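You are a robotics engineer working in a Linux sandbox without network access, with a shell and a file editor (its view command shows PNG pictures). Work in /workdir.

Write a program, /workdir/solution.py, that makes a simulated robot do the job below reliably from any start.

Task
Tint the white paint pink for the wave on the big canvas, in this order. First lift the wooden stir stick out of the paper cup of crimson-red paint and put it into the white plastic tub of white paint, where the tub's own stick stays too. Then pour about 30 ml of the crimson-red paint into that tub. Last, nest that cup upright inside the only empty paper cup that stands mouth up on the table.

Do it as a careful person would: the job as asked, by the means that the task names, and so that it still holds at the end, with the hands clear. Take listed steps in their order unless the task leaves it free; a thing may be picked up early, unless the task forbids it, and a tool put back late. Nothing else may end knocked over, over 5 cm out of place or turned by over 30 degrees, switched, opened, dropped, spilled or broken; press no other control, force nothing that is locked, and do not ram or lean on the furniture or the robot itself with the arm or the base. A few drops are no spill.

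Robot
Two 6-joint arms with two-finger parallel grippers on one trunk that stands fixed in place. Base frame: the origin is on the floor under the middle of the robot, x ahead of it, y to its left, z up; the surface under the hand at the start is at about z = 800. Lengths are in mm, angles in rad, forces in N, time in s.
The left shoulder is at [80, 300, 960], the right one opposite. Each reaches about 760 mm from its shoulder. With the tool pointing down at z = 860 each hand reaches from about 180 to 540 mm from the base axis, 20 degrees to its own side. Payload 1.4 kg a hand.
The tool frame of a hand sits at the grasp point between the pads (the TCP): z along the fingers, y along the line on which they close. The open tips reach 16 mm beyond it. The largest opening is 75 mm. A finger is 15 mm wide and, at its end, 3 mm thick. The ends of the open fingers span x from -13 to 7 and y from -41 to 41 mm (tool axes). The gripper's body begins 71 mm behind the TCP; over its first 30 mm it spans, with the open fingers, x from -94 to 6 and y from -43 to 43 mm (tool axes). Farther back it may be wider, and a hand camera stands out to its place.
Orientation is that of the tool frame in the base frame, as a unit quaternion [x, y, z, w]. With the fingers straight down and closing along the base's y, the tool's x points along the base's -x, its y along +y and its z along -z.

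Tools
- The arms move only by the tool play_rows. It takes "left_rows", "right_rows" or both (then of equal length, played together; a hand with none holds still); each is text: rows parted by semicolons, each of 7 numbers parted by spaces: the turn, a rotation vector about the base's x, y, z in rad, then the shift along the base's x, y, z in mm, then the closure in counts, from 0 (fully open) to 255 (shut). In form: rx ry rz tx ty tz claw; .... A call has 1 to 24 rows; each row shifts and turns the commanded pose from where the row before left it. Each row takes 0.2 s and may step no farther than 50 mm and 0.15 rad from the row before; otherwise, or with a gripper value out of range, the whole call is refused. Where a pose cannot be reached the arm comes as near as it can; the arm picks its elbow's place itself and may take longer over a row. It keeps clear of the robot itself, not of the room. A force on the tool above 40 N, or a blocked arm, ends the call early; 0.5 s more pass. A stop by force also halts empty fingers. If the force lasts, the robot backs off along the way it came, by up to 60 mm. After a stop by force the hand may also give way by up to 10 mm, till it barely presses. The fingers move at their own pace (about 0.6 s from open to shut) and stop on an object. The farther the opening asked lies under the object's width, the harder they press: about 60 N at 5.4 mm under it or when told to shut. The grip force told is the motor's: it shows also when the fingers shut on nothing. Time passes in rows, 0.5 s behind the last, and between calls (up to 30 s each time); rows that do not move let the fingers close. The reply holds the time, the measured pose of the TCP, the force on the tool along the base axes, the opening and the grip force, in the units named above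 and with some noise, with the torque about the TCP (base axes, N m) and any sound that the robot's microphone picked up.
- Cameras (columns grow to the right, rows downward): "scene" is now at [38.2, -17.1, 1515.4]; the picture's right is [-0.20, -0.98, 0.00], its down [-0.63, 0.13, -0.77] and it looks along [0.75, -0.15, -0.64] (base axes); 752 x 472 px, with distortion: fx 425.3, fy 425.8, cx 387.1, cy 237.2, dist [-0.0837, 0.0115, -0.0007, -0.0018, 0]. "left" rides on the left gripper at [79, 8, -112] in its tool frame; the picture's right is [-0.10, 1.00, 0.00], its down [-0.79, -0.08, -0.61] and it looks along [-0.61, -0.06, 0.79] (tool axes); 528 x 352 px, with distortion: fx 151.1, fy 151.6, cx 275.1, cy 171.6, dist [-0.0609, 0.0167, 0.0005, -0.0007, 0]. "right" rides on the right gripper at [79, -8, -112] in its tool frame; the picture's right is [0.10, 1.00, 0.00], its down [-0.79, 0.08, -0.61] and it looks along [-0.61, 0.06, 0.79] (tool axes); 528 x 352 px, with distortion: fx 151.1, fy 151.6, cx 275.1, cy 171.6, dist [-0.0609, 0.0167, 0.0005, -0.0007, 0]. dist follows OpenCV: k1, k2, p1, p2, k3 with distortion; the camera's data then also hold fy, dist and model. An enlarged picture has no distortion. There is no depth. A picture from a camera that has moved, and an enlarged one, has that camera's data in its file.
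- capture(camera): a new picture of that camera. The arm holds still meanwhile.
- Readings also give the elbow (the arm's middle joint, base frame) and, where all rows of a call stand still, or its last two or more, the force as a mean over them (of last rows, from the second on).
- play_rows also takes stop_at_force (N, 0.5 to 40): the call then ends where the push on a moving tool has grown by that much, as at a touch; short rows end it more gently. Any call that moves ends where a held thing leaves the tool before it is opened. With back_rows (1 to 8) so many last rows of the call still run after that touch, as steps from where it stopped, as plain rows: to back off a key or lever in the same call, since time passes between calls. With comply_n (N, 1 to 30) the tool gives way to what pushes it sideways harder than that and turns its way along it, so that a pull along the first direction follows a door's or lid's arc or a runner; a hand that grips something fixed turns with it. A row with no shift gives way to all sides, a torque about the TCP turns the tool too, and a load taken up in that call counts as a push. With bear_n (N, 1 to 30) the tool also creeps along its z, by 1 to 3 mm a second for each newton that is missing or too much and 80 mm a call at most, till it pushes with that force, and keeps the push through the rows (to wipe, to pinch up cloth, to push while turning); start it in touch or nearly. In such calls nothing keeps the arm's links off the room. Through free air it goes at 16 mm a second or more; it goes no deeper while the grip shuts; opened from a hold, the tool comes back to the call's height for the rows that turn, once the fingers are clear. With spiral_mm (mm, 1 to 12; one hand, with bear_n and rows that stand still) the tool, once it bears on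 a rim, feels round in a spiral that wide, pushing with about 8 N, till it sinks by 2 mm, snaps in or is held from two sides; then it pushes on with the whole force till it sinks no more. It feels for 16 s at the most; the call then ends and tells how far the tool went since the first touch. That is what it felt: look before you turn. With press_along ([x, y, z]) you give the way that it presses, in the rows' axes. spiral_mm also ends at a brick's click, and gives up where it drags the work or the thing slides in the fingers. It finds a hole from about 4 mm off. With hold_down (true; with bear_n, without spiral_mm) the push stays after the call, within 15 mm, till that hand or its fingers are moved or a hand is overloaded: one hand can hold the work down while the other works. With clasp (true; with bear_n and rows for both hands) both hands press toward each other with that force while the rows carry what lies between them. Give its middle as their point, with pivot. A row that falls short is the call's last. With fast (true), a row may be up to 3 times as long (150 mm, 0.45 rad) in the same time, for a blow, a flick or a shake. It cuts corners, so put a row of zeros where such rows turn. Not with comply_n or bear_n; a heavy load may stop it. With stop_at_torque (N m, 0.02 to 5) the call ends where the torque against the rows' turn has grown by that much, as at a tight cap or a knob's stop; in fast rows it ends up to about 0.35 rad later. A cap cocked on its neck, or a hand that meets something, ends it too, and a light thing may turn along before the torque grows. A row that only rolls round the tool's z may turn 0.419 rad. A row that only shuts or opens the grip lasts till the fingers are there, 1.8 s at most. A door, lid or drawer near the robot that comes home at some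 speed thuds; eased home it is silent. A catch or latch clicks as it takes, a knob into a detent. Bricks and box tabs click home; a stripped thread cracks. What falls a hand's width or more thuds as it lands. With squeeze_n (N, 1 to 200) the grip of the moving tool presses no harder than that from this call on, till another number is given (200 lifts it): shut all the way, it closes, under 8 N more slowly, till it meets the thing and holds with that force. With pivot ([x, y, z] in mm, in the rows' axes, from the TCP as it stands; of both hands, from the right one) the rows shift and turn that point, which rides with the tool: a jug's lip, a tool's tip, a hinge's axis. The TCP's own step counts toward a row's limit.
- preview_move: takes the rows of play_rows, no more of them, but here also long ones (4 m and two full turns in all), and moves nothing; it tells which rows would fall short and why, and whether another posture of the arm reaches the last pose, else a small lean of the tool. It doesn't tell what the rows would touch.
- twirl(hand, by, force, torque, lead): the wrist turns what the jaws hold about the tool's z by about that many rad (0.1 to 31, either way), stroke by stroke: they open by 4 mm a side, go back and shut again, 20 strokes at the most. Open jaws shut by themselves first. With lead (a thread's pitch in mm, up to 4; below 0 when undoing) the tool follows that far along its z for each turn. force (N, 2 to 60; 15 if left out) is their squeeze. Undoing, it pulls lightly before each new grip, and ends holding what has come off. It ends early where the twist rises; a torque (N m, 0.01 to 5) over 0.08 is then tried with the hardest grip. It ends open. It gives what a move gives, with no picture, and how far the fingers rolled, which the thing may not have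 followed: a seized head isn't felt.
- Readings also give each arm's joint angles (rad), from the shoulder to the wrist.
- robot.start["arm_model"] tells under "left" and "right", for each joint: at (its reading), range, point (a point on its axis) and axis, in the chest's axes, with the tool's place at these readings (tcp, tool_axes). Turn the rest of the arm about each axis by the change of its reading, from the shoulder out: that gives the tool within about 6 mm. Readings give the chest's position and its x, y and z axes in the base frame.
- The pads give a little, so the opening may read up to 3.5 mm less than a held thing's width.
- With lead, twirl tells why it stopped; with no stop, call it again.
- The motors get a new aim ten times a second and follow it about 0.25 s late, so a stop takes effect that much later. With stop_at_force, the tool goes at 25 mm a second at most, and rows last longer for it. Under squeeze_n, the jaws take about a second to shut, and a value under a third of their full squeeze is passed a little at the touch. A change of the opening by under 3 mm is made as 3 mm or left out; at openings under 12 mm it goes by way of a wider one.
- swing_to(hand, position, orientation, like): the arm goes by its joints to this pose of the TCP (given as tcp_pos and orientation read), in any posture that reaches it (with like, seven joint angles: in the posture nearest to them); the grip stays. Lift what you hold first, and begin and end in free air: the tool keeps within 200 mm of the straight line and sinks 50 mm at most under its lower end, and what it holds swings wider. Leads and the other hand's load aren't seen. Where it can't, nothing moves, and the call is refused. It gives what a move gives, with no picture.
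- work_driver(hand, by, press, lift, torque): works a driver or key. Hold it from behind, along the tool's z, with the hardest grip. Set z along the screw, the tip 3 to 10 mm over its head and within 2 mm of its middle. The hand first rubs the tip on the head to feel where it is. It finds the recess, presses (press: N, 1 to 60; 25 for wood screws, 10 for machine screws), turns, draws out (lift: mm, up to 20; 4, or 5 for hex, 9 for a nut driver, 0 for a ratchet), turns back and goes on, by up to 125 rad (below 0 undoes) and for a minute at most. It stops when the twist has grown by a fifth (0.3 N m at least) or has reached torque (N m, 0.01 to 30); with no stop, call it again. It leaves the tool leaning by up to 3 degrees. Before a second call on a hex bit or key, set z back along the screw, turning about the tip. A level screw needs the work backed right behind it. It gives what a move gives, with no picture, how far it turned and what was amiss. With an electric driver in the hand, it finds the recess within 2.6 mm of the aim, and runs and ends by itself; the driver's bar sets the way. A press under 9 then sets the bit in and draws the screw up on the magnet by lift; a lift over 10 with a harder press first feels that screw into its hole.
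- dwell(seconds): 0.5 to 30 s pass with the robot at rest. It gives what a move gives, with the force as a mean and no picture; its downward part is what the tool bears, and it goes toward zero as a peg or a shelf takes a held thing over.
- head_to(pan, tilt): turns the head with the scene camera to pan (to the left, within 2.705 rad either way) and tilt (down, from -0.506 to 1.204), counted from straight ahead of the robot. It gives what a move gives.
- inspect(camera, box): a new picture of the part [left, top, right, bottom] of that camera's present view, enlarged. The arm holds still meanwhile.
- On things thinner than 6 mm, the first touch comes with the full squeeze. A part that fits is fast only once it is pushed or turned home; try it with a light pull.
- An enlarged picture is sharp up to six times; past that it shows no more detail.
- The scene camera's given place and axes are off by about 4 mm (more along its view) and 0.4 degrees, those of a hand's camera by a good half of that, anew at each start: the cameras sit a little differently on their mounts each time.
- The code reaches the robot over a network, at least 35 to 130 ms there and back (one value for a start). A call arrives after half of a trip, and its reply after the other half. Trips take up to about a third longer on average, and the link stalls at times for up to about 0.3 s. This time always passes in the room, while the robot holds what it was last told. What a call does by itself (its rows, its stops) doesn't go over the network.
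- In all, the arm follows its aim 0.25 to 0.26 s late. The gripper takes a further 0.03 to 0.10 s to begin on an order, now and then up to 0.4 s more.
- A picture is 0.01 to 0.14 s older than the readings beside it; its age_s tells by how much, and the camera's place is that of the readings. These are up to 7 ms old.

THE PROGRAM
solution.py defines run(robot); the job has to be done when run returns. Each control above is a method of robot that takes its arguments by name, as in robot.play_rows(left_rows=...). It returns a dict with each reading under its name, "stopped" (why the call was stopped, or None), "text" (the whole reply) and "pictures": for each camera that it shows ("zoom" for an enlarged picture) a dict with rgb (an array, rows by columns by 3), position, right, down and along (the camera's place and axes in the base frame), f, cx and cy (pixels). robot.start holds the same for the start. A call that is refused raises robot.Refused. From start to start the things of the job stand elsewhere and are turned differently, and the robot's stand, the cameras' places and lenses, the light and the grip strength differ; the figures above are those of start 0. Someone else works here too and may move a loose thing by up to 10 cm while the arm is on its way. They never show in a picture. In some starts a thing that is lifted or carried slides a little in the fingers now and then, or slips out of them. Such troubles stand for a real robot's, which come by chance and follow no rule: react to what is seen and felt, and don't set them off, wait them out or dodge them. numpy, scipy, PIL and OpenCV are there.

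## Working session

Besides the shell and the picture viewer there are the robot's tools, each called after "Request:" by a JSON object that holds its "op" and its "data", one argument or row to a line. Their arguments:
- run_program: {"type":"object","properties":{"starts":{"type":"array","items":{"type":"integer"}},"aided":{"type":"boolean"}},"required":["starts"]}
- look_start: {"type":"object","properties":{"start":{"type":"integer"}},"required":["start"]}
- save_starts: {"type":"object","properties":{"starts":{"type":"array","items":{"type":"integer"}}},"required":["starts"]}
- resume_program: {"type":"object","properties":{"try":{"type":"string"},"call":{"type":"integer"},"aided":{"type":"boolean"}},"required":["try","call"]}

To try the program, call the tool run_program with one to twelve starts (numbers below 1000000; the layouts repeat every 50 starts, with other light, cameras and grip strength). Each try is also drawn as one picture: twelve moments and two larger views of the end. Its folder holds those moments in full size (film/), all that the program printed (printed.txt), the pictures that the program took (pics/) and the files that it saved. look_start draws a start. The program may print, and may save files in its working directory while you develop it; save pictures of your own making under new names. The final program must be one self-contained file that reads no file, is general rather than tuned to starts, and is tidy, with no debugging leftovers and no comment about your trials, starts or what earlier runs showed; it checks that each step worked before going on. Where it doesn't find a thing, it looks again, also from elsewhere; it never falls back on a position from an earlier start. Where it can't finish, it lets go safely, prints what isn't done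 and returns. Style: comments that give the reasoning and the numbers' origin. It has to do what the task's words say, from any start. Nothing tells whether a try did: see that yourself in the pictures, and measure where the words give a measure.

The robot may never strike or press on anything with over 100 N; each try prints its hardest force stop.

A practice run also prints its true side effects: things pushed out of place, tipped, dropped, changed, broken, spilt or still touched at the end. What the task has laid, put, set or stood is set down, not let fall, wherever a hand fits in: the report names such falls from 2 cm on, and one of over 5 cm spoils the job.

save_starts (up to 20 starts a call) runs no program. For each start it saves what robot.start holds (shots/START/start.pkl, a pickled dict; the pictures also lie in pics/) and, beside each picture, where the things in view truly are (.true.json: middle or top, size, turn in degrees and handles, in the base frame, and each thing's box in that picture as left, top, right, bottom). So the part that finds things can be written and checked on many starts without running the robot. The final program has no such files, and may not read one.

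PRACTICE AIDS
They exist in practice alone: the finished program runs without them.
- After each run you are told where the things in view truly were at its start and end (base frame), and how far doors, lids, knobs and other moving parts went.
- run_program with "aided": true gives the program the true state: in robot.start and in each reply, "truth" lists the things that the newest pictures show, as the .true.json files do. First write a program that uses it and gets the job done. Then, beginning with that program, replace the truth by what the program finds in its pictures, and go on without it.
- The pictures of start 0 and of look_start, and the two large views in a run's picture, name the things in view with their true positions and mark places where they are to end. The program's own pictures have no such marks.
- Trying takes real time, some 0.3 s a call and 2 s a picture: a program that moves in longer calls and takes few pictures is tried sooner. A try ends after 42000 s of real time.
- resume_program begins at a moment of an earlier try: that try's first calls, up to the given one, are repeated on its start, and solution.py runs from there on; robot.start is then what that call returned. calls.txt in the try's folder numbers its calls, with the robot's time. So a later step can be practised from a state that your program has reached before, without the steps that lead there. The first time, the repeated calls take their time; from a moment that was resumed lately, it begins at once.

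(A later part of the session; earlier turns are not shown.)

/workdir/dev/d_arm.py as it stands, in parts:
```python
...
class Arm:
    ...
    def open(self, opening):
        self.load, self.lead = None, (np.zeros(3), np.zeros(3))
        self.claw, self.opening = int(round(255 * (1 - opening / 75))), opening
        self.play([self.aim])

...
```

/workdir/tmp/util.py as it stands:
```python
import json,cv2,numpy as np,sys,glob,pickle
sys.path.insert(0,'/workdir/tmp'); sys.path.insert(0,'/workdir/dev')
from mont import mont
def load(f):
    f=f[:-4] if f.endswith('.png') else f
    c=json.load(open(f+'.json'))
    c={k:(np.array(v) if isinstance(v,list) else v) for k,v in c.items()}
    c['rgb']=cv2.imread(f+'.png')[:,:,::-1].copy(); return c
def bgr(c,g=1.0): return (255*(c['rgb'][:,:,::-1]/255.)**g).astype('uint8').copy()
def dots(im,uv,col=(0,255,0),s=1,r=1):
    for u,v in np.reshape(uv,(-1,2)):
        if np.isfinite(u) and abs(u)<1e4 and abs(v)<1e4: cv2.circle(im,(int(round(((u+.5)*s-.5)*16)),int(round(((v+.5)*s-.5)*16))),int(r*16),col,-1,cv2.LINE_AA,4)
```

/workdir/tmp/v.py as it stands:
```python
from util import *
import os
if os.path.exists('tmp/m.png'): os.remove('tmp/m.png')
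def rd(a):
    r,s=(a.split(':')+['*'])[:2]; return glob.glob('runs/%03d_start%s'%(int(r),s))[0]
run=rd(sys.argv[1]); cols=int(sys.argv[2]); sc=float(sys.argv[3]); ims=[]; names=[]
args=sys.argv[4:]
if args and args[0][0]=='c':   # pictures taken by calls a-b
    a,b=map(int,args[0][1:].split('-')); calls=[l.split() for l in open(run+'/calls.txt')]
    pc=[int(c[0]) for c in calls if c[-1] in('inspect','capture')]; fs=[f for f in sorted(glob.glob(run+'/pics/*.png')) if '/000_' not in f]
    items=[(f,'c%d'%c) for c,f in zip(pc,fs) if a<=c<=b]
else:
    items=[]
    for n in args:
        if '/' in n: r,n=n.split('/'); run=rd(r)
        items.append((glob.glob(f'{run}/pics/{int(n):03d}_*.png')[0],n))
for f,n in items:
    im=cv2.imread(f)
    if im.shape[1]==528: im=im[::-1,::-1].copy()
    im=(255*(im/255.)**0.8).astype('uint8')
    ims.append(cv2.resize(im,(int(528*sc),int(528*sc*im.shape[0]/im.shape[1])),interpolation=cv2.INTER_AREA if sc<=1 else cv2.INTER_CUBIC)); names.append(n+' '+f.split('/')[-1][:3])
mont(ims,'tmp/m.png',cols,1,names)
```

Request:
{"op": "run_program", "data": {
  "starts": [27,28,29,31,32,34,35,36,39],
  "aided": true
}}

```text
start 27: the program ran to its end; ended at 199 s after 162 calls; force stops 0; side effects: none; picture: runs/036_start27/film.png
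truly, at the start (base frame, mm): magenta stir stick middle [625.0, -12.0, 867.0], turned 148.0 degrees; white paint tub middle [460.0, -85.0, 854.0], turned 90.0 degrees; magenta paint cup middle [643.0, -23.0, 839.0], turned 90.0 degrees; empty paper cup middle [663.0, 179.0, 839.0], turned -93.0 degrees; white stir stick middle [457.0, -76.0, 861.0], turned 109.0 degrees; airbrush middle [472.0, 92.0, 808.0], turned 179.0 degrees; airbrush trigger middle [462.0, 65.0, 811.0], slid to -0.0 (shut 0.0, open 3.0); upturned paper cup middle [604.0, -128.0, 839.0], turned -50.0 degrees; blue stir stick middle [708.0, 32.0, 867.0], turned -173.0 degrees; large wet canvas middle [800.0, -400.0, 893.0], turned 90.0 degrees; blue paint cup middle [729.0, 34.0, 839.0], turned 90.0 degrees; upturned paper cup middle [604.0, -672.0, 839.0], turned -50.0 degrees
truly, at the end (base frame, mm): magenta stir stick middle [446.0, -80.0, 863.0], turned 110.0 degrees; white paint tub middle [460.0, -85.0, 854.0], turned 90.0 degrees; magenta paint cup middle [664.0, 181.0, 869.0], turned 102.0 degrees; empty paper cup middle [664.0, 181.0, 839.0], turned -98.0 degrees; white stir stick middle [460.0, -75.0, 861.0], turned 110.0 degrees; upturned paper cup middle [604.0, -672.0, 839.0], turned -50.0 degrees; airbrush middle [472.0, 92.0, 808.0], turned 179.0 degrees; airbrush trigger middle [462.0, 65.0, 811.0], slid to -0.0 (shut 0.0, open 3.0)
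truly, parts that move: airbrush trigger slides from 0 (shut) to 3 (open) mm: -0 at the start, -0 to -0 on the way, -0 at the end
Done: about 32 ml poured.
shut l 14.6 [601.1   7.1 917.1] az-32 p25
release stick [ 448.8 -103.1  808.7] tilt 20.5
shut l 59.0 [642.9 -23.6 869. ] az-8 p28
meter: paint 100 poured 0 tilt 59.3 (nom 60.5) true 61 0 -1 -1 -2 0 0 2 6 8 11 16 20 22 24 25 26 29
poured 32.2
release cup [665.1 181.8 828.8] tilt 0.5
  true [663.0, 180.0, 869.0] 1 [829.0, 909.0]

start 28: the program ran to its end; ended at 194 s after 163 calls; force stops 0; side effects: none; picture: runs/036_start28/film.png
truly, at the start (base frame, mm): magenta stir stick middle [625.0, -12.0, 867.0], turned 148.0 degrees; white paint tub middle [460.0, -85.0, 854.0], turned 90.0 degrees; magenta paint cup middle [643.0, -23.0, 839.0], turned 90.0 degrees; empty paper cup middle [709.0, 141.0, 839.0], turned 4.0 degrees; airbrush middle [472.0, 92.0, 808.0], turned 179.0 degrees; white stir stick middle [457.0, -76.0, 861.0], turned 109.0 degrees; airbrush trigger middle [462.0, 65.0, 811.0], slid to -0.0 (shut 0.0, open 3.0); upturned paper cup middle [604.0, -128.0, 839.0], turned -50.0 degrees; blue stir stick middle [708.0, 32.0, 867.0], turned -173.0 degrees; large wet canvas middle [800.0, -400.0, 893.0], turned 90.0 degrees; upturned paper cup middle [604.0, -672.0, 839.0], turned -50.0 degrees; blue paint cup middle [729.0, 34.0, 839.0], turned 90.0 degrees
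truly, at the end (base frame, mm): magenta stir stick middle [447.0, -80.0, 862.0], turned 111.0 degrees; white paint tub middle [460.0, -85.0, 854.0], turned 90.0 degrees; magenta paint cup middle [709.0, 141.0, 868.0], turned 87.0 degrees; empty paper cup middle [709.0, 141.0, 839.0], turned 5.0 degrees; white stir stick middle [459.0, -76.0, 862.0], turned 108.0 degrees; upturned paper cup middle [604.0, -672.0, 839.0], turned -50.0 degrees; airbrush middle [472.0, 92.0, 808.0], turned 179.0 degrees
truly, parts that move: airbrush trigger slides from 0 (shut) to 3 (open) mm: -0 at the start, -0 to -0 on the way, -0 at the end
Done: about 26 ml poured.
shut l 14.7 [597.4  15.  913.9] az-30 p24
release stick [446.9 -97.3 806.1] tilt 20.3
shut l 59.5 [644.7 -19.3 868.5] az-8 p28
meter: paint 94 poured 0 tilt 62.3 (nom 62.1) true 63 0 -1 1 1 2 3 6 8 10 13 15 20 24 25 27 27 29
poured 26.1
release cup [713.1 145.9 828.5] tilt 0.2
  true [709.0, 144.0, 869.0] 2 [829.0, 910.0]

start 29: the program ran to its end; ended at 279 s after 189 calls; force stops 0; side effects: none; picture: runs/036_start29/film.png
truly, at the start (base frame, mm): magenta stir stick middle [675.0, -112.0, 867.0], turned 148.0 degrees; white paint tub middle [510.0, -185.0, 854.0], turned 90.0 degrees; magenta paint cup middle [693.0, -123.0, 839.0], turned 90.0 degrees; empty paper cup middle [766.0, 92.0, 839.0], turned -64.0 degrees; white stir stick middle [507.0, -176.0, 861.0], turned 109.0 degrees; upturned paper cup middle [654.0, -228.0, 839.0], turned -50.0 degrees; airbrush trigger middle [512.0, -35.0, 811.0], slid to -0.0 (shut 0.0, open 3.0); airbrush middle [522.0, -8.0, 808.0], turned 179.0 degrees; blue stir stick middle [758.0, -68.0, 867.0], turned -173.0 degrees
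truly, at the end (base frame, mm): magenta stir stick middle [496.0, -181.0, 863.0], turned 111.0 degrees; white paint tub middle [510.0, -185.0, 854.0], turned 90.0 degrees; magenta paint cup middle [767.0, 92.0, 869.0], turned 159.0 degrees; empty paper cup middle [767.0, 92.0, 839.0], turned -64.0 degrees; white stir stick middle [510.0, -175.0, 861.0], turned 111.0 degrees; upturned paper cup middle [654.0, -228.0, 839.0], turned -50.0 degrees
truly, parts that move: airbrush trigger slides from 0 (shut) to 3 (open) mm: -0 at the start, -0 to -0 on the way, -0 at the end
Done: about 28 ml poured.
shut l 14.8 [ 641.4 -102.7  916.1] az-34 p20
release stick [ 490.4 -207.9  807.1] tilt 20.2
shut r 58.8 [ 688.4 -130.   868.3] az-12 p28
release cup [668.4 -70.4 801.3] tilt 0.4
  true [674.0, -65.0, 839.0] 1 [799.0, 879.0]
shut l 61.4 [665.3 -67.7 869.9] az-46 p19
meter: paint 78 poured 0 tilt 64.4 (nom 66.7) true 65 0 2 0 2 5 9 12 15 18 18 19 21 26
poured 28.4
release cup [762.1  83.1 828.3] tilt 0.2
  true [767.0, 92.0, 869.0] 0 [829.0, 908.0]

start 31: the program ran to its end; ended at 207 s after 167 calls; force stops 0; side effects: none; picture: runs/036_start31/film.png
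truly, at the start (base frame, mm): magenta stir stick middle [625.0, -12.0, 867.0], turned 148.0 degrees; white paint tub middle [460.0, -85.0, 854.0], turned 90.0 degrees; magenta paint cup middle [643.0, -23.0, 839.0], turned 90.0 degrees; empty paper cup middle [628.0, 113.0, 839.0], turned -91.0 degrees; white stir stick middle [457.0, -76.0, 861.0], turned 109.0 degrees; airbrush middle [472.0, 92.0, 808.0], turned 179.0 degrees; airbrush trigger middle [462.0, 65.0, 811.0], slid to -0.0 (shut 0.0, open 3.0); upturned paper cup middle [604.0, -128.0, 839.0], turned -50.0 degrees; blue stir stick middle [708.0, 32.0, 867.0], turned -173.0 degrees; large wet canvas middle [800.0, -400.0, 893.0], turned 90.0 degrees; upturned paper cup middle [604.0, -672.0, 839.0], turned -50.0 degrees; blue paint cup middle [729.0, 34.0, 839.0], turned 90.0 degrees
truly, at the end (base frame, mm): magenta stir stick middle [446.0, -81.0, 863.0], turned 112.0 degrees; white paint tub middle [460.0, -85.0, 854.0], turned 90.0 degrees; magenta paint cup middle [629.0, 112.0, 870.0], turned 78.0 degrees; empty paper cup middle [629.0, 112.0, 839.0], turned -89.0 degrees; white stir stick middle [460.0, -75.0, 861.0], turned 112.0 degrees; upturned paper cup middle [604.0, -672.0, 839.0], turned -50.0 degrees; airbrush middle [472.0, 92.0, 808.0], turned 179.0 degrees; airbrush trigger middle [462.0, 65.0, 811.0], slid to -0.0 (shut 0.0, open 3.0)
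truly, parts that move: airbrush trigger slides from 0 (shut) to 3 (open) mm: -0 at the start, -0 to -0 on the way, -0 at the end
Done: about 28 ml poured.
shut l 14.6 [596.8   7.  920. ] az-30 p24
release stick [444.3 -99.7 805.4] tilt 19.9
shut l 58.9 [640.9 -22.3 869.5] az-14 p24
meter: paint 99 poured 0 tilt 63.2 (nom 60.7) true 62 0 -1 -1 -2 -2 1 0 2 5 7 12 16 18 20 20 22 25 28
poured 27.6
release cup [630.  114.4 829. ] tilt 0.4
  true [629.0, 110.0, 869.0] 0 [830.0, 909.0]

start 32: the program ran to its end; ended at 203 s after 218 calls; force stops 0; side effects: magenta cup tipped; picture: runs/036_start32/film.png
truly, at the start (base frame, mm): magenta stir stick middle [575.0, -62.0, 867.0], turned 148.0 degrees; white paint tub middle [410.0, -135.0, 854.0], turned 90.0 degrees; magenta paint cup middle [593.0, -73.0, 839.0], turned 90.0 degrees; empty paper cup middle [710.0, 87.0, 839.0], turned 128.0 degrees; white stir stick middle [407.0, -126.0, 861.0], turned 109.0 degrees; upturned paper cup middle [554.0, -178.0, 839.0], turned -50.0 degrees; airbrush middle [422.0, 42.0, 808.0], turned 179.0 degrees; airbrush trigger middle [412.0, 15.0, 811.0], slid to -0.0 (shut 0.0, open 3.0); blue stir stick middle [658.0, -18.0, 867.0], turned -173.0 degrees; large wet canvas middle [750.0, -450.0, 893.0], turned 90.0 degrees; blue paint cup middle [679.0, -16.0, 839.0], turned 90.0 degrees
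truly, at the end (base frame, mm): magenta stir stick middle [387.0, -130.0, 866.0], turned 102.0 degrees; white paint tub middle [410.0, -140.0, 854.0], turned 101.0 degrees; magenta paint cup middle [407.0, -142.0, 890.0], turned 75.0 degrees; empty paper cup middle [710.0, 87.0, 839.0], turned 128.0 degrees; white stir stick middle [402.0, -121.0, 866.0], turned 120.0 degrees; upturned paper cup middle [554.0, -178.0, 839.0], turned -50.0 degrees; upturned paper cup middle [554.0, -722.0, 839.0], turned -50.0 degrees
truly, parts that move: airbrush trigger slides from 0 (shut) to 3 (open) mm: -0 at the start, -0 to -0 on the way, -0 at the end
Setback: stopped in row 8 (left hand): the held thing left the tool; the commanded pose is now the measured one
Setback: the red pot was not found
Setback: the red pot was not found
Setback: the red pot was not found
Setback: the red pot was not found
Not done: the paint is not poured; the cup is not nested
shut l 14.5 [547.5 -37.7 916.2] az-28 p24
release stick [ 393.7 -145.7  807.1] tilt 20.2
shut l 58.4 [589.4 -65.5 870.5] az-14 p24
STOPPED stopped in row 8 (left hand): the held thing left the tool; the commanded pose is now the measured one
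TROUBLE 86 stopped in row 8 (left hand): the held thing left the tool; the commanded pose is now the measured one
release cup [ 374.8 -154.5  965.1] tilt 19.0
  true [407.0, -142.0, 890.0] 69 [836.0, 945.0]
TROUBLE 121 the red pot was not found
TROUBLE 151 the red pot was not found
TROUBLE 180 the red pot was not found
TROUBLE 210 the red pot was not found

start 34: the program ran to its end; ended at 208 s after 166 calls; force stops 0; side effects: none; picture: runs/036_start34/film.png
truly, at the start (base frame, mm): magenta stir stick middle [625.0, -12.0, 867.0], turned 148.0 degrees; white paint tub middle [460.0, -85.0, 854.0], turned 90.0 degrees; magenta paint cup middle [643.0, -23.0, 839.0], turned 90.0 degrees; empty paper cup middle [699.0, 190.0, 839.0], turned -176.0 degrees; white stir stick middle [457.0, -76.0, 861.0], turned 109.0 degrees; airbrush middle [472.0, 92.0, 808.0], turned 179.0 degrees; airbrush trigger middle [462.0, 65.0, 811.0], slid to -0.0 (shut 0.0, open 3.0); upturned paper cup middle [604.0, -128.0, 839.0], turned -50.0 degrees; blue stir stick middle [708.0, 32.0, 867.0], turned -173.0 degrees; large wet canvas middle [800.0, -400.0, 893.0], turned 90.0 degrees; blue paint cup middle [729.0, 34.0, 839.0], turned 90.0 degrees; upturned paper cup middle [604.0, -672.0, 839.0], turned -50.0 degrees
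truly, at the end (base frame, mm): magenta stir stick middle [446.0, -81.0, 863.0], turned 111.0 degrees; white paint tub middle [460.0, -85.0, 854.0], turned 90.0 degrees; magenta paint cup middle [700.0, 192.0, 868.0], turned 108.0 degrees; empty paper cup middle [700.0, 192.0, 839.0], turned -179.0 degrees; upturned paper cup middle [604.0, -672.0, 839.0], turned -50.0 degrees; white stir stick middle [460.0, -75.0, 861.0], turned 111.0 degrees; airbrush middle [472.0, 92.0, 808.0], turned 179.0 degrees
truly, parts that move: airbrush trigger slides from 0 (shut) to 3 (open) mm: -0 at the start, -0 to -0 on the way, -0 at the end
Done: about 26 ml poured.
shut l 14.5 [607.3   5.6 913.7] az-32 p25
release stick [ 450.2 -108.3  805.8] tilt 20.2
shut l 59.6 [650.5 -24.6 868.5] az-8 p28
meter: paint 87 poured 0 tilt 64.3 (nom 64.1) true 65 0 -2 -1 0 -1 2 4 6 8 11 14 18 20 20 23 25 28
poured 26.1
release cup [708.9 192.3 826.9] tilt 0.0
  true [702.0, 191.0, 867.0] 1 [827.0, 906.0]

start 35: the program ran to its end; ended at 206 s after 171 calls; force stops 0; side effects: none; picture: runs/036_start35/film.png
truly, at the start (base frame, mm): magenta stir stick middle [675.0, -62.0, 867.0], turned 148.0 degrees; white paint tub middle [510.0, -135.0, 854.0], turned 90.0 degrees; magenta paint cup middle [693.0, -73.0, 839.0], turned 90.0 degrees; empty paper cup middle [698.0, 91.0, 839.0], turned 116.0 degrees; white stir stick middle [507.0, -126.0, 861.0], turned 109.0 degrees; upturned paper cup middle [654.0, -178.0, 839.0], turned -50.0 degrees; airbrush middle [522.0, 42.0, 808.0], turned 179.0 degrees; airbrush trigger middle [512.0, 15.0, 811.0], slid to -0.0 (shut 0.0, open 3.0)
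truly, at the end (base frame, mm): magenta stir stick middle [492.0, -133.0, 863.0], turned 119.0 degrees; white paint tub middle [510.0, -135.0, 854.0], turned 90.0 degrees; magenta paint cup middle [698.0, 92.0, 868.0], turned 144.0 degrees; empty paper cup middle [698.0, 92.0, 839.0], turned 117.0 degrees; white stir stick middle [507.0, -126.0, 862.0], turned 109.0 degrees
truly, parts that move: airbrush trigger slides from 0 (shut) to 3 (open) mm: -0 at the start, -0 to -0 on the way, -0 at the end
Done: about 30 ml poured.
shut l 14.6 [650.6 -41.4 914. ] az-32 p25
release stick [ 499.  -153.5  808.8] tilt 20.4
shut r 58.7 [693.8 -73.4 869. ] az-13 p19
meter: paint 101 poured 0 tilt 63.9 (nom 60.3) true 62 0 -2 1 0 2 2 4 5 5 8 14 16 17 21 21 22 26 26 28 27 29 31
poured 30.0
release cup [702.2  93.3 827.4] tilt 3.2
  true [697.0, 91.0, 867.0] 2 [826.0, 908.0]

start 36: the program ran to its end; ended at 220 s after 177 calls; force stops 0; side effects: none; picture: runs/036_start36/film.png
truly, at the start (base frame, mm): magenta stir stick middle [625.0, -62.0, 867.0], turned 148.0 degrees; white paint tub middle [460.0, -135.0, 854.0], turned 90.0 degrees; magenta paint cup middle [643.0, -73.0, 839.0], turned 90.0 degrees; empty paper cup middle [691.0, 99.0, 839.0], turned -177.0 degrees; white stir stick middle [457.0, -126.0, 861.0], turned 109.0 degrees; upturned paper cup middle [604.0, -178.0, 839.0], turned -50.0 degrees; airbrush middle [472.0, 42.0, 808.0], turned 179.0 degrees; airbrush trigger middle [462.0, 15.0, 811.0], slid to -0.0 (shut 0.0, open 3.0); blue stir stick middle [708.0, -18.0, 867.0], turned -173.0 degrees; large wet canvas middle [800.0, -450.0, 893.0], turned 90.0 degrees; blue paint cup middle [729.0, -16.0, 839.0], turned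 90.0 degrees
truly, at the end (base frame, mm): magenta stir stick middle [444.0, -130.0, 863.0], turned 109.0 degrees; white paint tub middle [460.0, -135.0, 854.0], turned 90.0 degrees; magenta paint cup middle [692.0, 101.0, 870.0], turned 89.0 degrees; empty paper cup middle [692.0, 101.0, 839.0], turned -178.0 degrees; white stir stick middle [459.0, -126.0, 861.0], turned 109.0 degrees; upturned paper cup middle [604.0, -178.0, 839.0], turned -50.0 degrees
truly, parts that move: airbrush trigger slides from 0 (shut) to 3 (open) mm: -0 at the start, -0 to -0 on the way, -0 at the end
Done: about 27 ml poured.
shut l 14.7 [603.6 -43.8 915. ] az-32 p25
release stick [ 448.5 -152.3  808.4] tilt 20.4
shut l 58.6 [645.1 -71.2 868.4] az-20 p28
meter: paint 101 poured 0 tilt 63.8 (nom 60.3) true 62 0 -1 0 1 1 2 2 2 4 3 10 11 17 20 22 22 21 24 27
poured 26.9
release cup [701.4  99.6 832.5] tilt 0.9
  true [691.0, 101.0, 874.0] 2 [834.0, 915.0]

start 39: the program ran to its end; ended at 244 s after 201 calls; force stops 0; side effects: none; picture: runs/036_start39/film.png
truly, at the start (base frame, mm): magenta stir stick middle [575.0, -62.0, 867.0], turned 148.0 degrees; white paint tub middle [410.0, -135.0, 854.0], turned 90.0 degrees; magenta paint cup middle [593.0, -73.0, 839.0], turned 90.0 degrees; empty paper cup middle [668.0, 123.0, 839.0], turned 79.0 degrees; white stir stick middle [407.0, -126.0, 861.0], turned 109.0 degrees; upturned paper cup middle [554.0, -178.0, 839.0], turned -50.0 degrees; airbrush middle [422.0, 42.0, 808.0], turned 179.0 degrees; airbrush trigger middle [412.0, 15.0, 811.0], slid to -0.0 (shut 0.0, open 3.0); large wet canvas middle [750.0, -450.0, 893.0], turned 90.0 degrees; blue stir stick middle [658.0, -18.0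, 867.0], turned -173.0 degrees; blue paint cup middle [679.0, -16.0, 839.0], turned 90.0 degrees
truly, at the end (base frame, mm): magenta stir stick middle [396.0, -131.0, 863.0], turned 111.0 degrees; white paint tub middle [410.0, -135.0, 854.0], turned 90.0 degrees; magenta paint cup middle [670.0, 122.0, 868.0], turned 108.0 degrees; empty paper cup middle [670.0, 122.0, 839.0], turned 78.0 degrees; white stir stick middle [410.0, -125.0, 861.0], turned 111.0 degrees; upturned paper cup middle [554.0, -178.0, 839.0], turned -50.0 degrees; upturned paper cup middle [554.0, -722.0, 839.0], turned -50.0 degrees; large wet canvas middle [750.0, -450.0, 893.0], turned 90.0 degrees
truly, parts that move: airbrush trigger slides from 0 (shut) to 3 (open) mm: -0 at the start, -0 to -0 on the way, -0 at the end
Done: about 33 ml poured.
shut l 14.6 [551.2 -42.  914.5] az-30 p24
release stick [ 397.3 -146.8  806.2] tilt 19.8
shut l 59.9 [598.5 -65.6 867.8] az-16 p28
meter: paint 84 poured 0 tilt 61.5 (nom 64.9) true 61 0 -2 0 0 4 8 12 13 14 18 22 22 23 27 29
meter: paint 84 poured 24 tilt 69.2 (nom 64.9) true 69 0 -1 0 1 -1 -1 -1 0 1 2 6
poured 33.1
release cup [677.1 125.4 828.7] tilt 1.1
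  true [670.0, 120.0, 867.0] 0 [827.0, 906.0]
```

```bash
cd /workdir; sed -n '/shut l 58/,/release cup/p' runs/036_start32/log.txt | cut -c1-200; sed -n '78,90p' runs/036_start32/calls.txt; cat runs/036_start32/printed.txt | head -5; ls runs/036_start32/film; python3 tmp/v.py 036:32 3 0.8 c80-94
```

```text
 80 shut l 58.4 [589.4 -65.5 870.5] az-14 p24
 81    TRUTH magenta paint cup [537.0, -56.0, 934.0] 91.0 6 [890.0, 978.0]
 82   load cup [68.5 -7.1 41.6] [  6.  -28.7] w 58.2
 83    TRUTH magenta paint cup [533.0, -55.0, 971.0] 91.0 5 [928.0, 1014.0]
 84    TRUTH magenta paint cup [394.0, -134.0, 960.0] 50.0 2 [920.0, 1001.0]
 84 reach l [ 389.5 -136.6 1022.4] az-51 p29 miss [ -2.1   3.5 -14.4] tw [ 2.   1.  -0.2] lead [ 1.7 -2.8 11.5] slack 109
 85    weak fit_round 0.75
 85   load cup [71.4 -8.7 43.8] [  7.  -29.8] w 58.2
 86    TRUTH magenta stir stick [387.0, -130.0, 866.0] 102.0 56 [803.0, 929.0]
 86    TRUTH white paint tub [410.0, -140.0, 854.0] 101.0 0 [800.0, 908.0]
 86    TRUTH magenta paint cup [407.0, -142.0, 890.0] 75.0 69 [836.0, 945.0]
 86    TRUTH white stir stick [402.0, -121.0, 866.0] 120.0 56 [804.0, 929.0]
 86 STOPPED stopped in row 8 (left hand): the held thing left the tool; the commanded pose is now the measured one
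 86    NOTE {'stopped in row 8 (left hand)': 'the held thing left the tool; the commanded pose is now the measured one'}
 86 TROUBLE 86 stopped in row 8 (left hand): the held thing left the tool; the commanded pose is now the measured one
 90 shut l 0.0 [ 394.9 -137.9 1045.1] az-62 p29
 90 release cup [ 374.8 -154.5  965.1] tilt 19.0
78 107.9 s play_rows
79 108.7 s play_rows
80 109.5 s play_rows
81 114.2 s play_rows
82 114.3 s inspect
83 118.3 s play_rows
84 121.7 s play_rows
85 121.8 s inspect
86 125.2 s play_rows
87 126.1 s play_rows
88 127.0 s play_rows
89 127.8 s play_rows
90 128.7 s play_rows
Setback: stopped in row 8 (left hand): the held thing left the tool; the commanded pose is now the measured one
Setback: the red pot was not found
Setback: the red pot was not found
Setback: the red pot was not found
Setback: the red pot was not found
00_0s.png
01_21s.png
02_38s.png
03_61s.png
04_87s.png
05_104s.png
06_136s.png
07_144s.png
08_160s.png
09_176s.png
10_188s.png
11_203s.png
```

View /workdir/tmp/m.png

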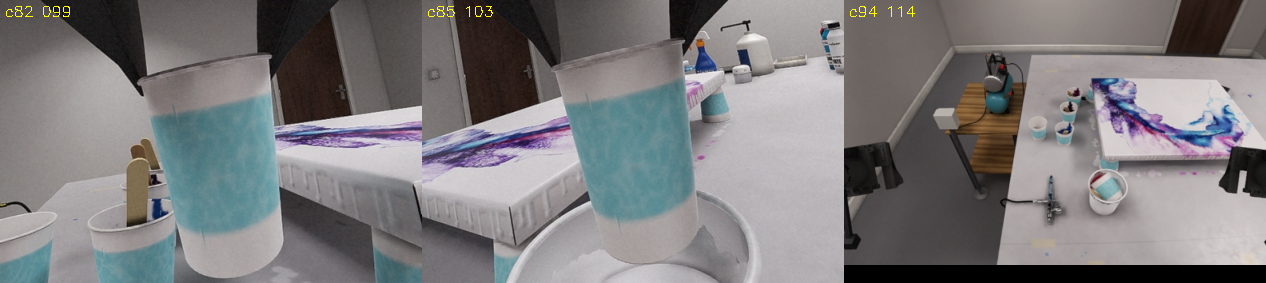

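```bash
cd /workdir; python3 - <<'E'
import glob,re,numpy as np
for f in sorted(glob.glob('runs/02[89]*/log.txt')+glob.glob('runs/03[2-9]*/log.txt')):
    c=[];s=[]
    for l in open(f):
        m=re.search(r'load (\w+) \[(.*?)\] \[(.*?)\]',l)
        if 'left the tool' in l and 'STOPPED' in l: c.append('OUT')
        if m:
            ft=np.array(m[2].split(),float); a=np.sin(np.radians(np.array(m[3].split(),float))); ax=np.r_[-np.sqrt(1-a@a),a]
            h=-ft@ax; r=-ft-h*ax
            (c if m[1]=='cup' else s).append('%.0f/%.0f/%.0f'%(h,-r[2],np.degrees(np.arcsin(a[0]))) if m[1]=='cup' else '%.0f/%.0f'%(h,np.degrees(np.arcsin(-a[1]))))
    print(f[5:-8].replace('_start',':'),' '.join(s),'|',' '.join(c))
E
```

```text
028:0 133/59 140/51 | 82/-4/-3 68/8/-1 68/8/-1 69/7/-1 69/6/-1 68/7/-1
028:10 131/64 136/57 | 70/3/-1 74/3/3 75/2/2 81/4/7 80/4/8 81/5/7 80/4/8 80/4/8
028:15 134/60 139/54 | 71/2/-4 OUT 71/8/-0 71/10/-0 71/8/-1 71/9/-1 71/9/-1
028:2 132/60 137/54 | 67/2/-0 70/1/-1 68/1/0 68/3/0 69/2/-0 67/2/0 70/2/-0 68/2/1 71/3/0 67/-0/0 68/1/0 70/1/0 69/2/0 69/0/1 71/-0/0
028:5 129/64 146/54 | 68/2/-0 69/2/1 70/2/-3 70/-1/-5 72/-1/-6 70/-5/-5 64/-4/-6 70/-5/-6
028:7 133/64 138/64 | 69/3/-0 68/3/-0 69/3/-1 68/3/-0 69/3/-0
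032:0 128/61 137/52 | 71/1/-2 70/3/-0 69/3/-0 70/2/-0 71/-2/-0 70/-3/-1
032:11 131/63 138/58 | 68/8/0 69/8/0 69/9/0 69/8/0 69/8/0
032:12 133/62 136/60 | 69/2/-0 68/1/0 68/-0/-1 68/2/-0 69/2/-0
032:13 132/64 141/55 | 64/4/0 64/4/-0 64/3/0 64/3/0 64/3/0
032:16 130/63 138/56 | 69/1/-0 69/1/0 69/1/-1 69/1/-0 69/1/0 69/1/-0 68/2/-1 69/1/-0
032:2 132/60 137/53 | 
032:20 127/61 133/52 | 69/4/0 71/2/0 71/2/0 72/2/-1 68/2/-0 72/2/0 72/2/-1 69/2/0 71/1/0
032:33 131/63 144/61 | 68/7/-0 69/7/-0 68/7/-0 72/11/1 69/7/-1
032:38 126/66 134/66 | OUT 70/4/-0 75/0/1 66/0/-0 68/2/-1 69/1/-3 70/-3/-0 69/-4/-0 70/-5/-0
032:9 135/61 141/56 | 72/1/-3 72/1/-3 73/3/-3 72/2/-3 72/1/-3
033:16 131/64 137/59 | 70/2/-0 69/1/1 69/2/-0
033:9 134/64 150/54 | 68/1/-0 69/1/-1 69/3/-0
034:17 130/63 137/56 | 69/2/-0 69/1/0 69/1/-1 69/1/-0 69/2/-0
034:18 133/62 138/56 | 69/2/-0 68/1/1 68/1/-0 68/2/-0 69/2/0
034:19 138/60 142/56 | 70/1/1 69/1/1 69/-0/-0 71/2/3 71/2/3
034:2 130/61 136/54 | 70/-0/-0 70/2/0 70/2/1 71/2/0 70/2/0 70/1/1
034:21 132/58 140/52 | 76/6/-6 77/8/-5 76/8/-5 82/9/-9 82/7/-10
034:22 134/63 140/57 | 71/1/0 71/2/0 71/2/0 71/-1/4 72/1/6 72/1/7 72/1/6 73/3/6
034:23 132/59 136/52 | 70/1/-0 70/-0/-0 71/-0/-0 69/-1/-1 70/-0/-1 70/-7/0 72/-7/-2 69/-5/-2
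034:38 124/68 141/51 | 68/7/-0 68/7/1 69/6/-0 67/8/-6 68/7/-6
035:21 130/60 138/52 | 69/7/0 71/9/2 71/9/3
035:24 137/61 144/61 | 58/3/1 58/4/1 59/4/1
035:25 133/61 138/56 | 70/2/-0 70/2/0 71/-2/3
035:27  | 
036:27 133/61 139/57 | 69/3/-0 70/2/-0 69/2/-0 69/2/-0 69/2/-0
036:28 133/61 140/56 | 69/1/-0 69/1/-0 70/1/-1 68/1/-0 69/1/-0
036:29 135/57 139/53 | 68/0/-0 70/6/0 70/6/1 70/6/0 71/7/0 70/7/1
036:31 134/63 141/58 | 70/0/0 70/0/0 70/0/-0 70/-0/0 70/1/0
036:32 139/59 144/55 | 80/3/6 84/2/7 OUT
036:34 134/60 138/56 | 69/1/-0 68/2/-0 69/1/-0 69/0/-0 69/0/-0
036:35 131/64 139/59 | 70/2/-1 70/3/0 69/2/-0 70/2/-1 69/2/-1
036:36 132/63 138/59 | 69/5/0 71/3/7 72/4/6 72/5/6 73/5/6
036:39 127/64 142/52 | 70/-1/3 70/-2/4 69/-3/3 68/-4/3 69/-3/3 71/-3/2 69/-4/3 69/-3/3
```

```bash
cd /workdir; ls; wc -l dev/*.py; cat mk.sh; cat dev/f_job.py
```

```text
dev
dev_bak1
dev_bak2
mk.sh
pics
runs
shots
solution.py
start0
tmp
  179 dev/a_geom.py
   37 dev/arm0.py
  451 dev/b_vision.py
  128 dev/c_space.py
  232 dev/d_arm.py
   19 dev/dbg.py
   36 dev/e1.py
  179 dev/e_plan.py
  354 dev/f_job.py
   48 dev/kin.py
   60 dev/p1.py
   44 dev/p2.py
   37 dev/p3.py
   28 dev/p4.py
   24 dev/p5.py
   74 dev/z_dbg.py
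 1930 total
cd /workdir; cat dev/a_geom.py dev/b_vision.py dev/c_space.py dev/d_arm.py dev/e_plan.py dev/f_job.py $1 > solution.py; python3 -c "import ast;ast.parse(open('solution.py').read())"; wc -l solution.py


# ---------------------------------------------------------------- the job

WANTED_ML = 30.0
POUR_HEAD = rad(6.7)    # the thick paint stands this much over the lip when it has stopped running


class Job:
    """The three steps. Each can be begun anew after a Trouble, whatever the hands hold by then."""

    def __init__(self, robot):
        self.robot = robot
        self.arms = [Arm(robot, "left"), Arm(robot, "right")]
        self.room, self.head, self.fresh = None, None, False
        self.tub_wood = self.white = self.paint = self.origin = None
        self.poured, self.tipped = 0.0, False

    @property
    def holder(self):
        return next((arm for arm in self.arms if arm.load), None)

    def park(self, arm):
        """Out to the arm's own side, where it hides nothing from the head camera."""
        way = 1 if arm.side == "left" else -1
        place, azimuth = np.array([320.0, 430 * way, TABLE + 240]), rad(10 * way)
        if np.linalg.norm(arm.read[0] - place) > 60:
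            axes = arm.load.hand(place, azimuth)[1] if arm.load else tool_axes(azimuth, rad(45))
            arm.travel((place, axes), tries=1)

    def survey(self, *kinds):
        """Finds those things, with the head turned other ways if one of them does not show."""
        if self.holder and self.holder.load.kind == "cup":
            kinds = [kind for kind in kinds if kind != "red"]
        for head in (self.head or (0.0, 0.8), (0.3, 0.7), (-0.3, 0.95), (0.0, 0.6)):
            if self.fresh and all(self.room.find(kind) for kind in kinds):
                return
            for arm in self.arms:
                self.park(arm)
            if head != self.head:
                self.robot.head_to(pan=head[0], tilt=head[1])
                self.head = head
            self.room, self.fresh = Room(self.robot, self.room and self.room.canvas), True
        for kind in kinds:
            if not self.room.find(kind):
                raise Trouble("the %s pot was not found" % kind)

    def sight(self, arm, pot, within=15, needed=True):
        """Sets the arm's readings right by its own camera's view of a pot, so many mm off at most."""
        middle, radius = pot.ball()
        arm.rest()
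        view = arm.look(middle, 0.85 * radius + within, self.room.standing(pot))
        base, axis, seen = pot.fit(view, pot.base, search=within, lean=within / 600)
        # The errors of the readings and of the head camera add up to 35 mm; more is a pot that was moved.
        offset = arm.offset + misplaced(arm.pose[0], base, axis, pot.base)
        if seen > 0.55 and axis @ UP > 0.98 and np.linalg.norm(offset) < 55:
            arm.correct(base, axis, pot.base)
        elif needed:
            raise Trouble("the %s pot is not where it was" % pot.kind)

    def arrive(self, arm, pose, pot):
        """Goes to a first view of a pot. If someone has moved it, its neighbours are not where planned."""
        arm.travel(arm.viewpoint(arm.overhead(pose), pot, self.room.standing(pot)), tries=1)
        _, base, seen = self.room.zoom(pot)
        if seen > 0.7 and np.linalg.norm(base - pot.seen) > 8:
            raise Trouble("the %s pot was moved" % pot.kind)
        self.sight(arm, pot, 45)

    def choose(self, plan):
        """The arm that does best by plan(arm), and its plan."""
        (cost, choice), arm = min(((plan(arm), arm) for arm in self.arms), key=lambda option: option[0][0])
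        if cost == np.inf:
            raise Trouble("no arm has a clear way")
        return arm, choice

    def check_load(self, arm):
        """Measures anew how the thing sits in the fingers; it may have slid, or be gone."""
        foot, axis = arm.load.place(arm.pose)
        closing, kind = arm.pose[1][:, 1], arm.load.kind
        if kind == "cup":
            foot, axis, seen = fit_held_cup(arm.look(foot + 40 * axis, 62), foot, axis, closing, arm.width)
        else:
            view, top = arm.look(foot + 70 * axis, 100), foot + STICK_L * axis
            swings = [turn(rad(angle) * closing) @ axis for angle in (0, -10, 10, -20, 20, -30, 30)]
            foot, top, seen = max((fit_stick(view, top - STICK_L * up, top, closing, STICK_L, 8.0, 0.1)
                                   for up in swings), key=lambda fit: fit[2])
            axis = unit(top - foot)
        if seen < 0.4:
            raise Trouble("the %s does not show in the fingers" % kind)
        arm.load = Load(kind, arm.pose, foot, axis)

    def let_go(self, arm, opening):
        """Opens the fingers and draws them back from whatever stands between them."""
        self.fresh = False
        arm.open(opening)
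        if arm.pose[0][2] < OVERHEAD:
            arm.go(shifted(arm.pose, -45 * arm.pose[1][:, 2] + 15 * UP), pace=12)

    def back_off(self):
        """After a Trouble: empty hands draw back, and a cup that is still held comes upright."""
        self.fresh = False
        for arm in self.arms:
            if arm.load:
                arm.shut()
            if not arm.load or arm.width < arm.load.narrowest:
                self.let_go(arm, arm.opening)
            elif arm.load.kind == "cup":
                foot, axis = arm.load.place(arm.pose)
                if axis @ UP < np.cos(rad(25)):
                    arm.go(arm.raised(turned(arm.pose, turn_onto(axis, UP), foot), 0), pace=15)

    def attempt(self, step, tries=5):
        """Runs a step till it works; tells whether it did."""
        for again in range(tries):
            try:
                if again:
                    self.back_off()
                step()
                return True
            except (Trouble, self.robot.Refused) as trouble:
                print("Setback:", trouble)
        return False

    def prepare(self):
        for arm in self.arms:
            self.park(arm)
            arm.calibrate()

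    def put_down(self):
        """Frees the hands when the job can't be finished."""
        self.back_off()
        self.survey()
        arm = self.holder
        if arm and arm.load.kind == "cup":
            self.set_cup_down(arm)
        elif arm:
            self.survey("red")
            self.stand_stick(arm, self.room.find("red"))
        for arm in self.arms:
            self.park(arm)

    # ------------------------------------------------------------ the stick

    def take_stick(self):
        cup = self.room.find("red")
        arm, goal = self.choose(lambda arm: plan_stick_grasp(arm, self.room, cup))
        arm.open(STICK_OPENING)
        self.arrive(arm, lead_in(goal)[0], cup)
        goal = plan_stick_grasp(arm, self.room, cup)[1] or goal
        foot, top = stick_ends(cup.base, cup.leans[0], cup.rest)
        for stages in (slice(0, 2), slice(2, 4), slice(4, 5)):
            arm.reach(*lead_in(goal)[stages], within=3, pace=20)
            self.sight(arm, cup)
            foot, top, seen = fit_stick(arm.look(top - 25 * unit(top - foot), 48), foot, top,
                                        heading(cup.leans[0] + np.pi / 2), 55, 3.0, 0.03)
            if seen < 0.5:
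                raise Trouble("the stick does not show")
            goal = top - STICK_GRIP * unit(top - foot), goal[1]
        arm.reach(goal, within=2.5, pace=10)
        arm.grasp("stick", foot, unit(top - foot))
        # Half way between straight up and along itself, the foot comes out through the cup's middle.
        arm.go(shifted(arm.pose, 100 * unit(UP + unit(top - foot))), pace=12)

    def stand_stick(self, arm, pot):
        self.check_load(arm)
        goal = plan_stick_set(arm, self.room, pot)[1]
        if not goal:
            raise Trouble("no clear way into the %s pot" % pot.kind)
        self.arrive(arm, goal, pot)
        self.check_load(arm)
        goal = plan_stick_set(arm, self.room, pot)[1] or goal
        arm.travel(shifted(goal, (pot.height + 12) * UP), within=3)
        arm.reach(shifted(goal, (pot.height - 35) * UP), within=3, pace=12)
        self.sight(arm, pot)
        arm.reach(goal, tries=1, pace=10)
        self.let_go(arm, 30)

    def move_stick(self):
        self.survey("red", "tub")
        self.tub_wood = self.tub_wood or self.room.find("tub").wood
        if not self.holder and self.room.find("red").leans:
            self.take_stick()
        if self.holder:
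            self.stand_stick(self.holder, self.room.find("tub"))
        self.survey("red", "tub")
        if self.room.find("red").leans or self.room.find("tub").wood < 1.25 * self.tub_wood:
            raise Trouble("the stick is not in the tub")

    # ------------------------------------------------------------ the cup

    def take_cup(self):
        cup = self.room.find("red")
        styles = grasp_styles(self.arms, self.room)[0]
        arm, goal = self.choose(lambda arm: plan_cup_grasp(arm, self.room, cup.base, styles[arm]))
        arm.open(75)
        self.arrive(arm, lead_in(goal)[0], cup)
        goal = plan_cup_grasp(arm, self.room, cup.base, grasp_styles(self.arms, self.room)[0][arm])[1]
        if not goal:
            raise Trouble("the cup is out of this arm's reach")
        arm.go(lead_in(goal)[0])
        for pose in lead_in(goal)[1:]:
            arm.reach(pose, within=2.5, pace=12)
            self.sight(arm, cup)
        arm.grasp("cup", cup.base, UP)
        self.room.pots.remove(cup)
        self.origin = cup.base
        arm.go(shifted(goal, 20 * UP), *lead_in(goal)[1::-1], pace=10)

    def set_cup_down(self, arm):
        goal = plan_set_down(arm, self.arms, self.room, self.origin)[1]
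        if not goal:
            raise Trouble("no bare spot for the cup")
        arm.travel(shifted(goal, 25 * UP), within=2.5)
        # The joints are soft: told to go 4 mm too deep, the hand only rests the cup on the table.
        arm.go(shifted(goal, -4 * UP), pace=5)
        self.let_go(arm, 75)

    def fetch_cup(self):
        """Ends with the cup in a hand; it is set down and taken anew if that hold is bad for nesting."""
        for last in (False, False, True):
            if not self.holder:
                self.survey("red", "tub", "empty")
                self.take_cup()
            arm = self.holder
            self.check_load(arm)
            if last or plan_nest(arm, self.room, arm.load)[0] < grasp_styles(self.arms, self.room)[1]:
                return arm
            self.set_cup_down(arm)

    def tip(self, arm):
        """Tilts the cup over the tub, lets what is still wanted run out and rights the cup."""
        tub, dry = self.room.find("tub"), tilt_leaving(self.paint - self.poured) - rad(5)
        steepest = tilt_leaving(self.paint - WANTED_ML) + POUR_HEAD + rad(6)
        plan = plan_pour(arm, self.room, steepest)[1]
        if not plan:
            raise Trouble("no clear way to pour")

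        def pose(tilt):
            return pour_pose(arm.load, tub, *plan, tilt)

        def poses(begin, end):
            return [pose(tilt) for tilt in np.linspace(begin, end, 9)[1:]]

        arm.travel(arm.overhead(pose(0.0)), tries=1)
        self.check_load(arm)
        plan = plan_pour(arm, self.room, steepest)[1] or plan
        # Only the rolled hand's camera shows the tub below it; till then the cup stays higher.
        arm.reach(*(shifted(p, 18 * UP) for p in poses(0, dry)), tries=1, pace=20)
        self.sight(arm, tub, 35)
        arm.reach(pose(dry), within=3, pace=10)
        self.sight(arm, tub)
        self.check_load(arm)
        if arm.slack(poses(dry, steepest)).min() < -3:
            raise Trouble("the cup has slid too far to pour so")
        self.tipped = True
        tilt = self.meter(arm, tub, pose, dry + rad(7), steepest)
        arm.go(*poses(tilt, dry), pace=25)
        arm.rest(1.5)
        arm.go(*poses(dry, 0), pace=20)

    def meter(self, arm, tub, pose, tilt, steepest):
        """Watches the tub's level rise, about once a second, and gives the tilt at which it is enough.

        The cup is tilted on only while the paint runs too slowly, and the less is missing, the
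        slower it should run. If the level doesn't show, the gain is reckoned from the tilt.
        """
        left, wanted = self.paint - self.poured, WANTED_ML - self.poured
        base, levels, gains = tub.base, [], [0.0, 0.0]
        arm.go(pose(tilt), pace=14)
        for _ in range(45):
            view = arm.look(tub.base + 85 * UP, 78)
            base, _, seen = fit_round(view, tub_outline, base, UP, 30.0, 1e-4, (4, 3, 2, 1.5, 1.5))
            if seen < 0.4 or np.linalg.norm(base - tub.base) > 15:
                raise Trouble("the tub is not under the cup")
            level = crease(view, base, levels[-1] if levels else tub.level)
            if level and (levels or len(gains) < 4):
                levels.append(level)
                gains.append(tub_gain(levels[0], level))
            else:
                gains.append(max(left - cup_holds(tilt - POUR_HEAD), gains[-1]))
            missing, rate = wanted - gains[-1], (gains[-1] - gains[-3]) / 2
            if missing < rate + 0.5:            # that much runs on while the cup comes back
                break
            if rate < 0.5 + missing / 7 and tilt < steepest:
                tilt += rad(1.2)
                arm.go(pose(tilt))
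            else:
                arm.rest(0.5)
        return tilt

    def measure(self, arm):
        """The tub's gain, seen with the hand over the empty cup, where it goes next, or else parked."""
        tub, azimuth = self.room.find("tub"), plan_nest(arm, self.room, arm.load)[1]
        if azimuth is not None:
            arm.travel(arm.overhead(nest_way(arm, arm.load, self.room.find("empty").base, azimuth)[0][0]), tries=1)
        view, base, seen = self.room.zoom(tub)
        if seen > 0.75:
            tub.level = tub_level(view, base)
        else:
            self.fresh = False
            self.survey("tub", "empty")

    def pour(self):
        """Pours, has the head camera measure the tub's gain anew, and tops it up if need be."""
        self.survey("red", "tub", "empty")
        if not self.tipped:
            self.paint, self.white = cup_holds(0, self.room.find("red").level), self.room.find("tub").level
        for _ in range(4):
            self.poured = max(tub_gain(self.white, self.room.find("tub").level), 0) * self.tipped
            if self.poured > WANTED_ML - 5:
                return
            arm = self.fetch_cup()
            self.tip(arm)
            self.measure(arm)
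        raise Trouble("too little paint came out")

    def lower_into(self, arm, empty):
        def aim():
            azimuth = plan_nest(arm, self.room, arm.load)[1]
            if azimuth is None:
                raise Trouble("the empty cup is out of this hold's reach")
            return lambda: nest_way(arm, arm.load, empty.base, azimuth)[0]

        self.arrive(arm, aim()()[0], empty)
        self.check_load(arm)
        way = aim()
        for stage in range(3):
            arm.reach(way()[stage], within=2.5, pace=10)
            self.sight(arm, empty, 15 if stage else 25, needed=stage > 0)
        arm.reach(way()[-1], within=2.5, tries=2, pace=6)
        arm.rest()
        self.let_go(arm, 75)

    def nest(self):
        self.survey()
        if not self.room.find("nested red"):
            self.survey("red", "empty")
            arm = self.fetch_cup()
            self.lower_into(arm, self.room.find("empty"))
            self.survey("nested red")


def run(robot):
    job = Job(robot)
    steps = [(job.move_stick, "the stick is not in the tub"), (job.pour, "the paint is not poured"),
             (job.nest, "the cup is not nested")]
    job.attempt(job.prepare)
    while steps and job.attempt(steps[0][0]):
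        steps.pop(0)
    if steps:
        job.attempt(job.put_down, 3)
        print("Not done:", "; ".join(what for _, what in steps))
    else:
        print("Done: about %.0f ml poured." % job.poured)
```

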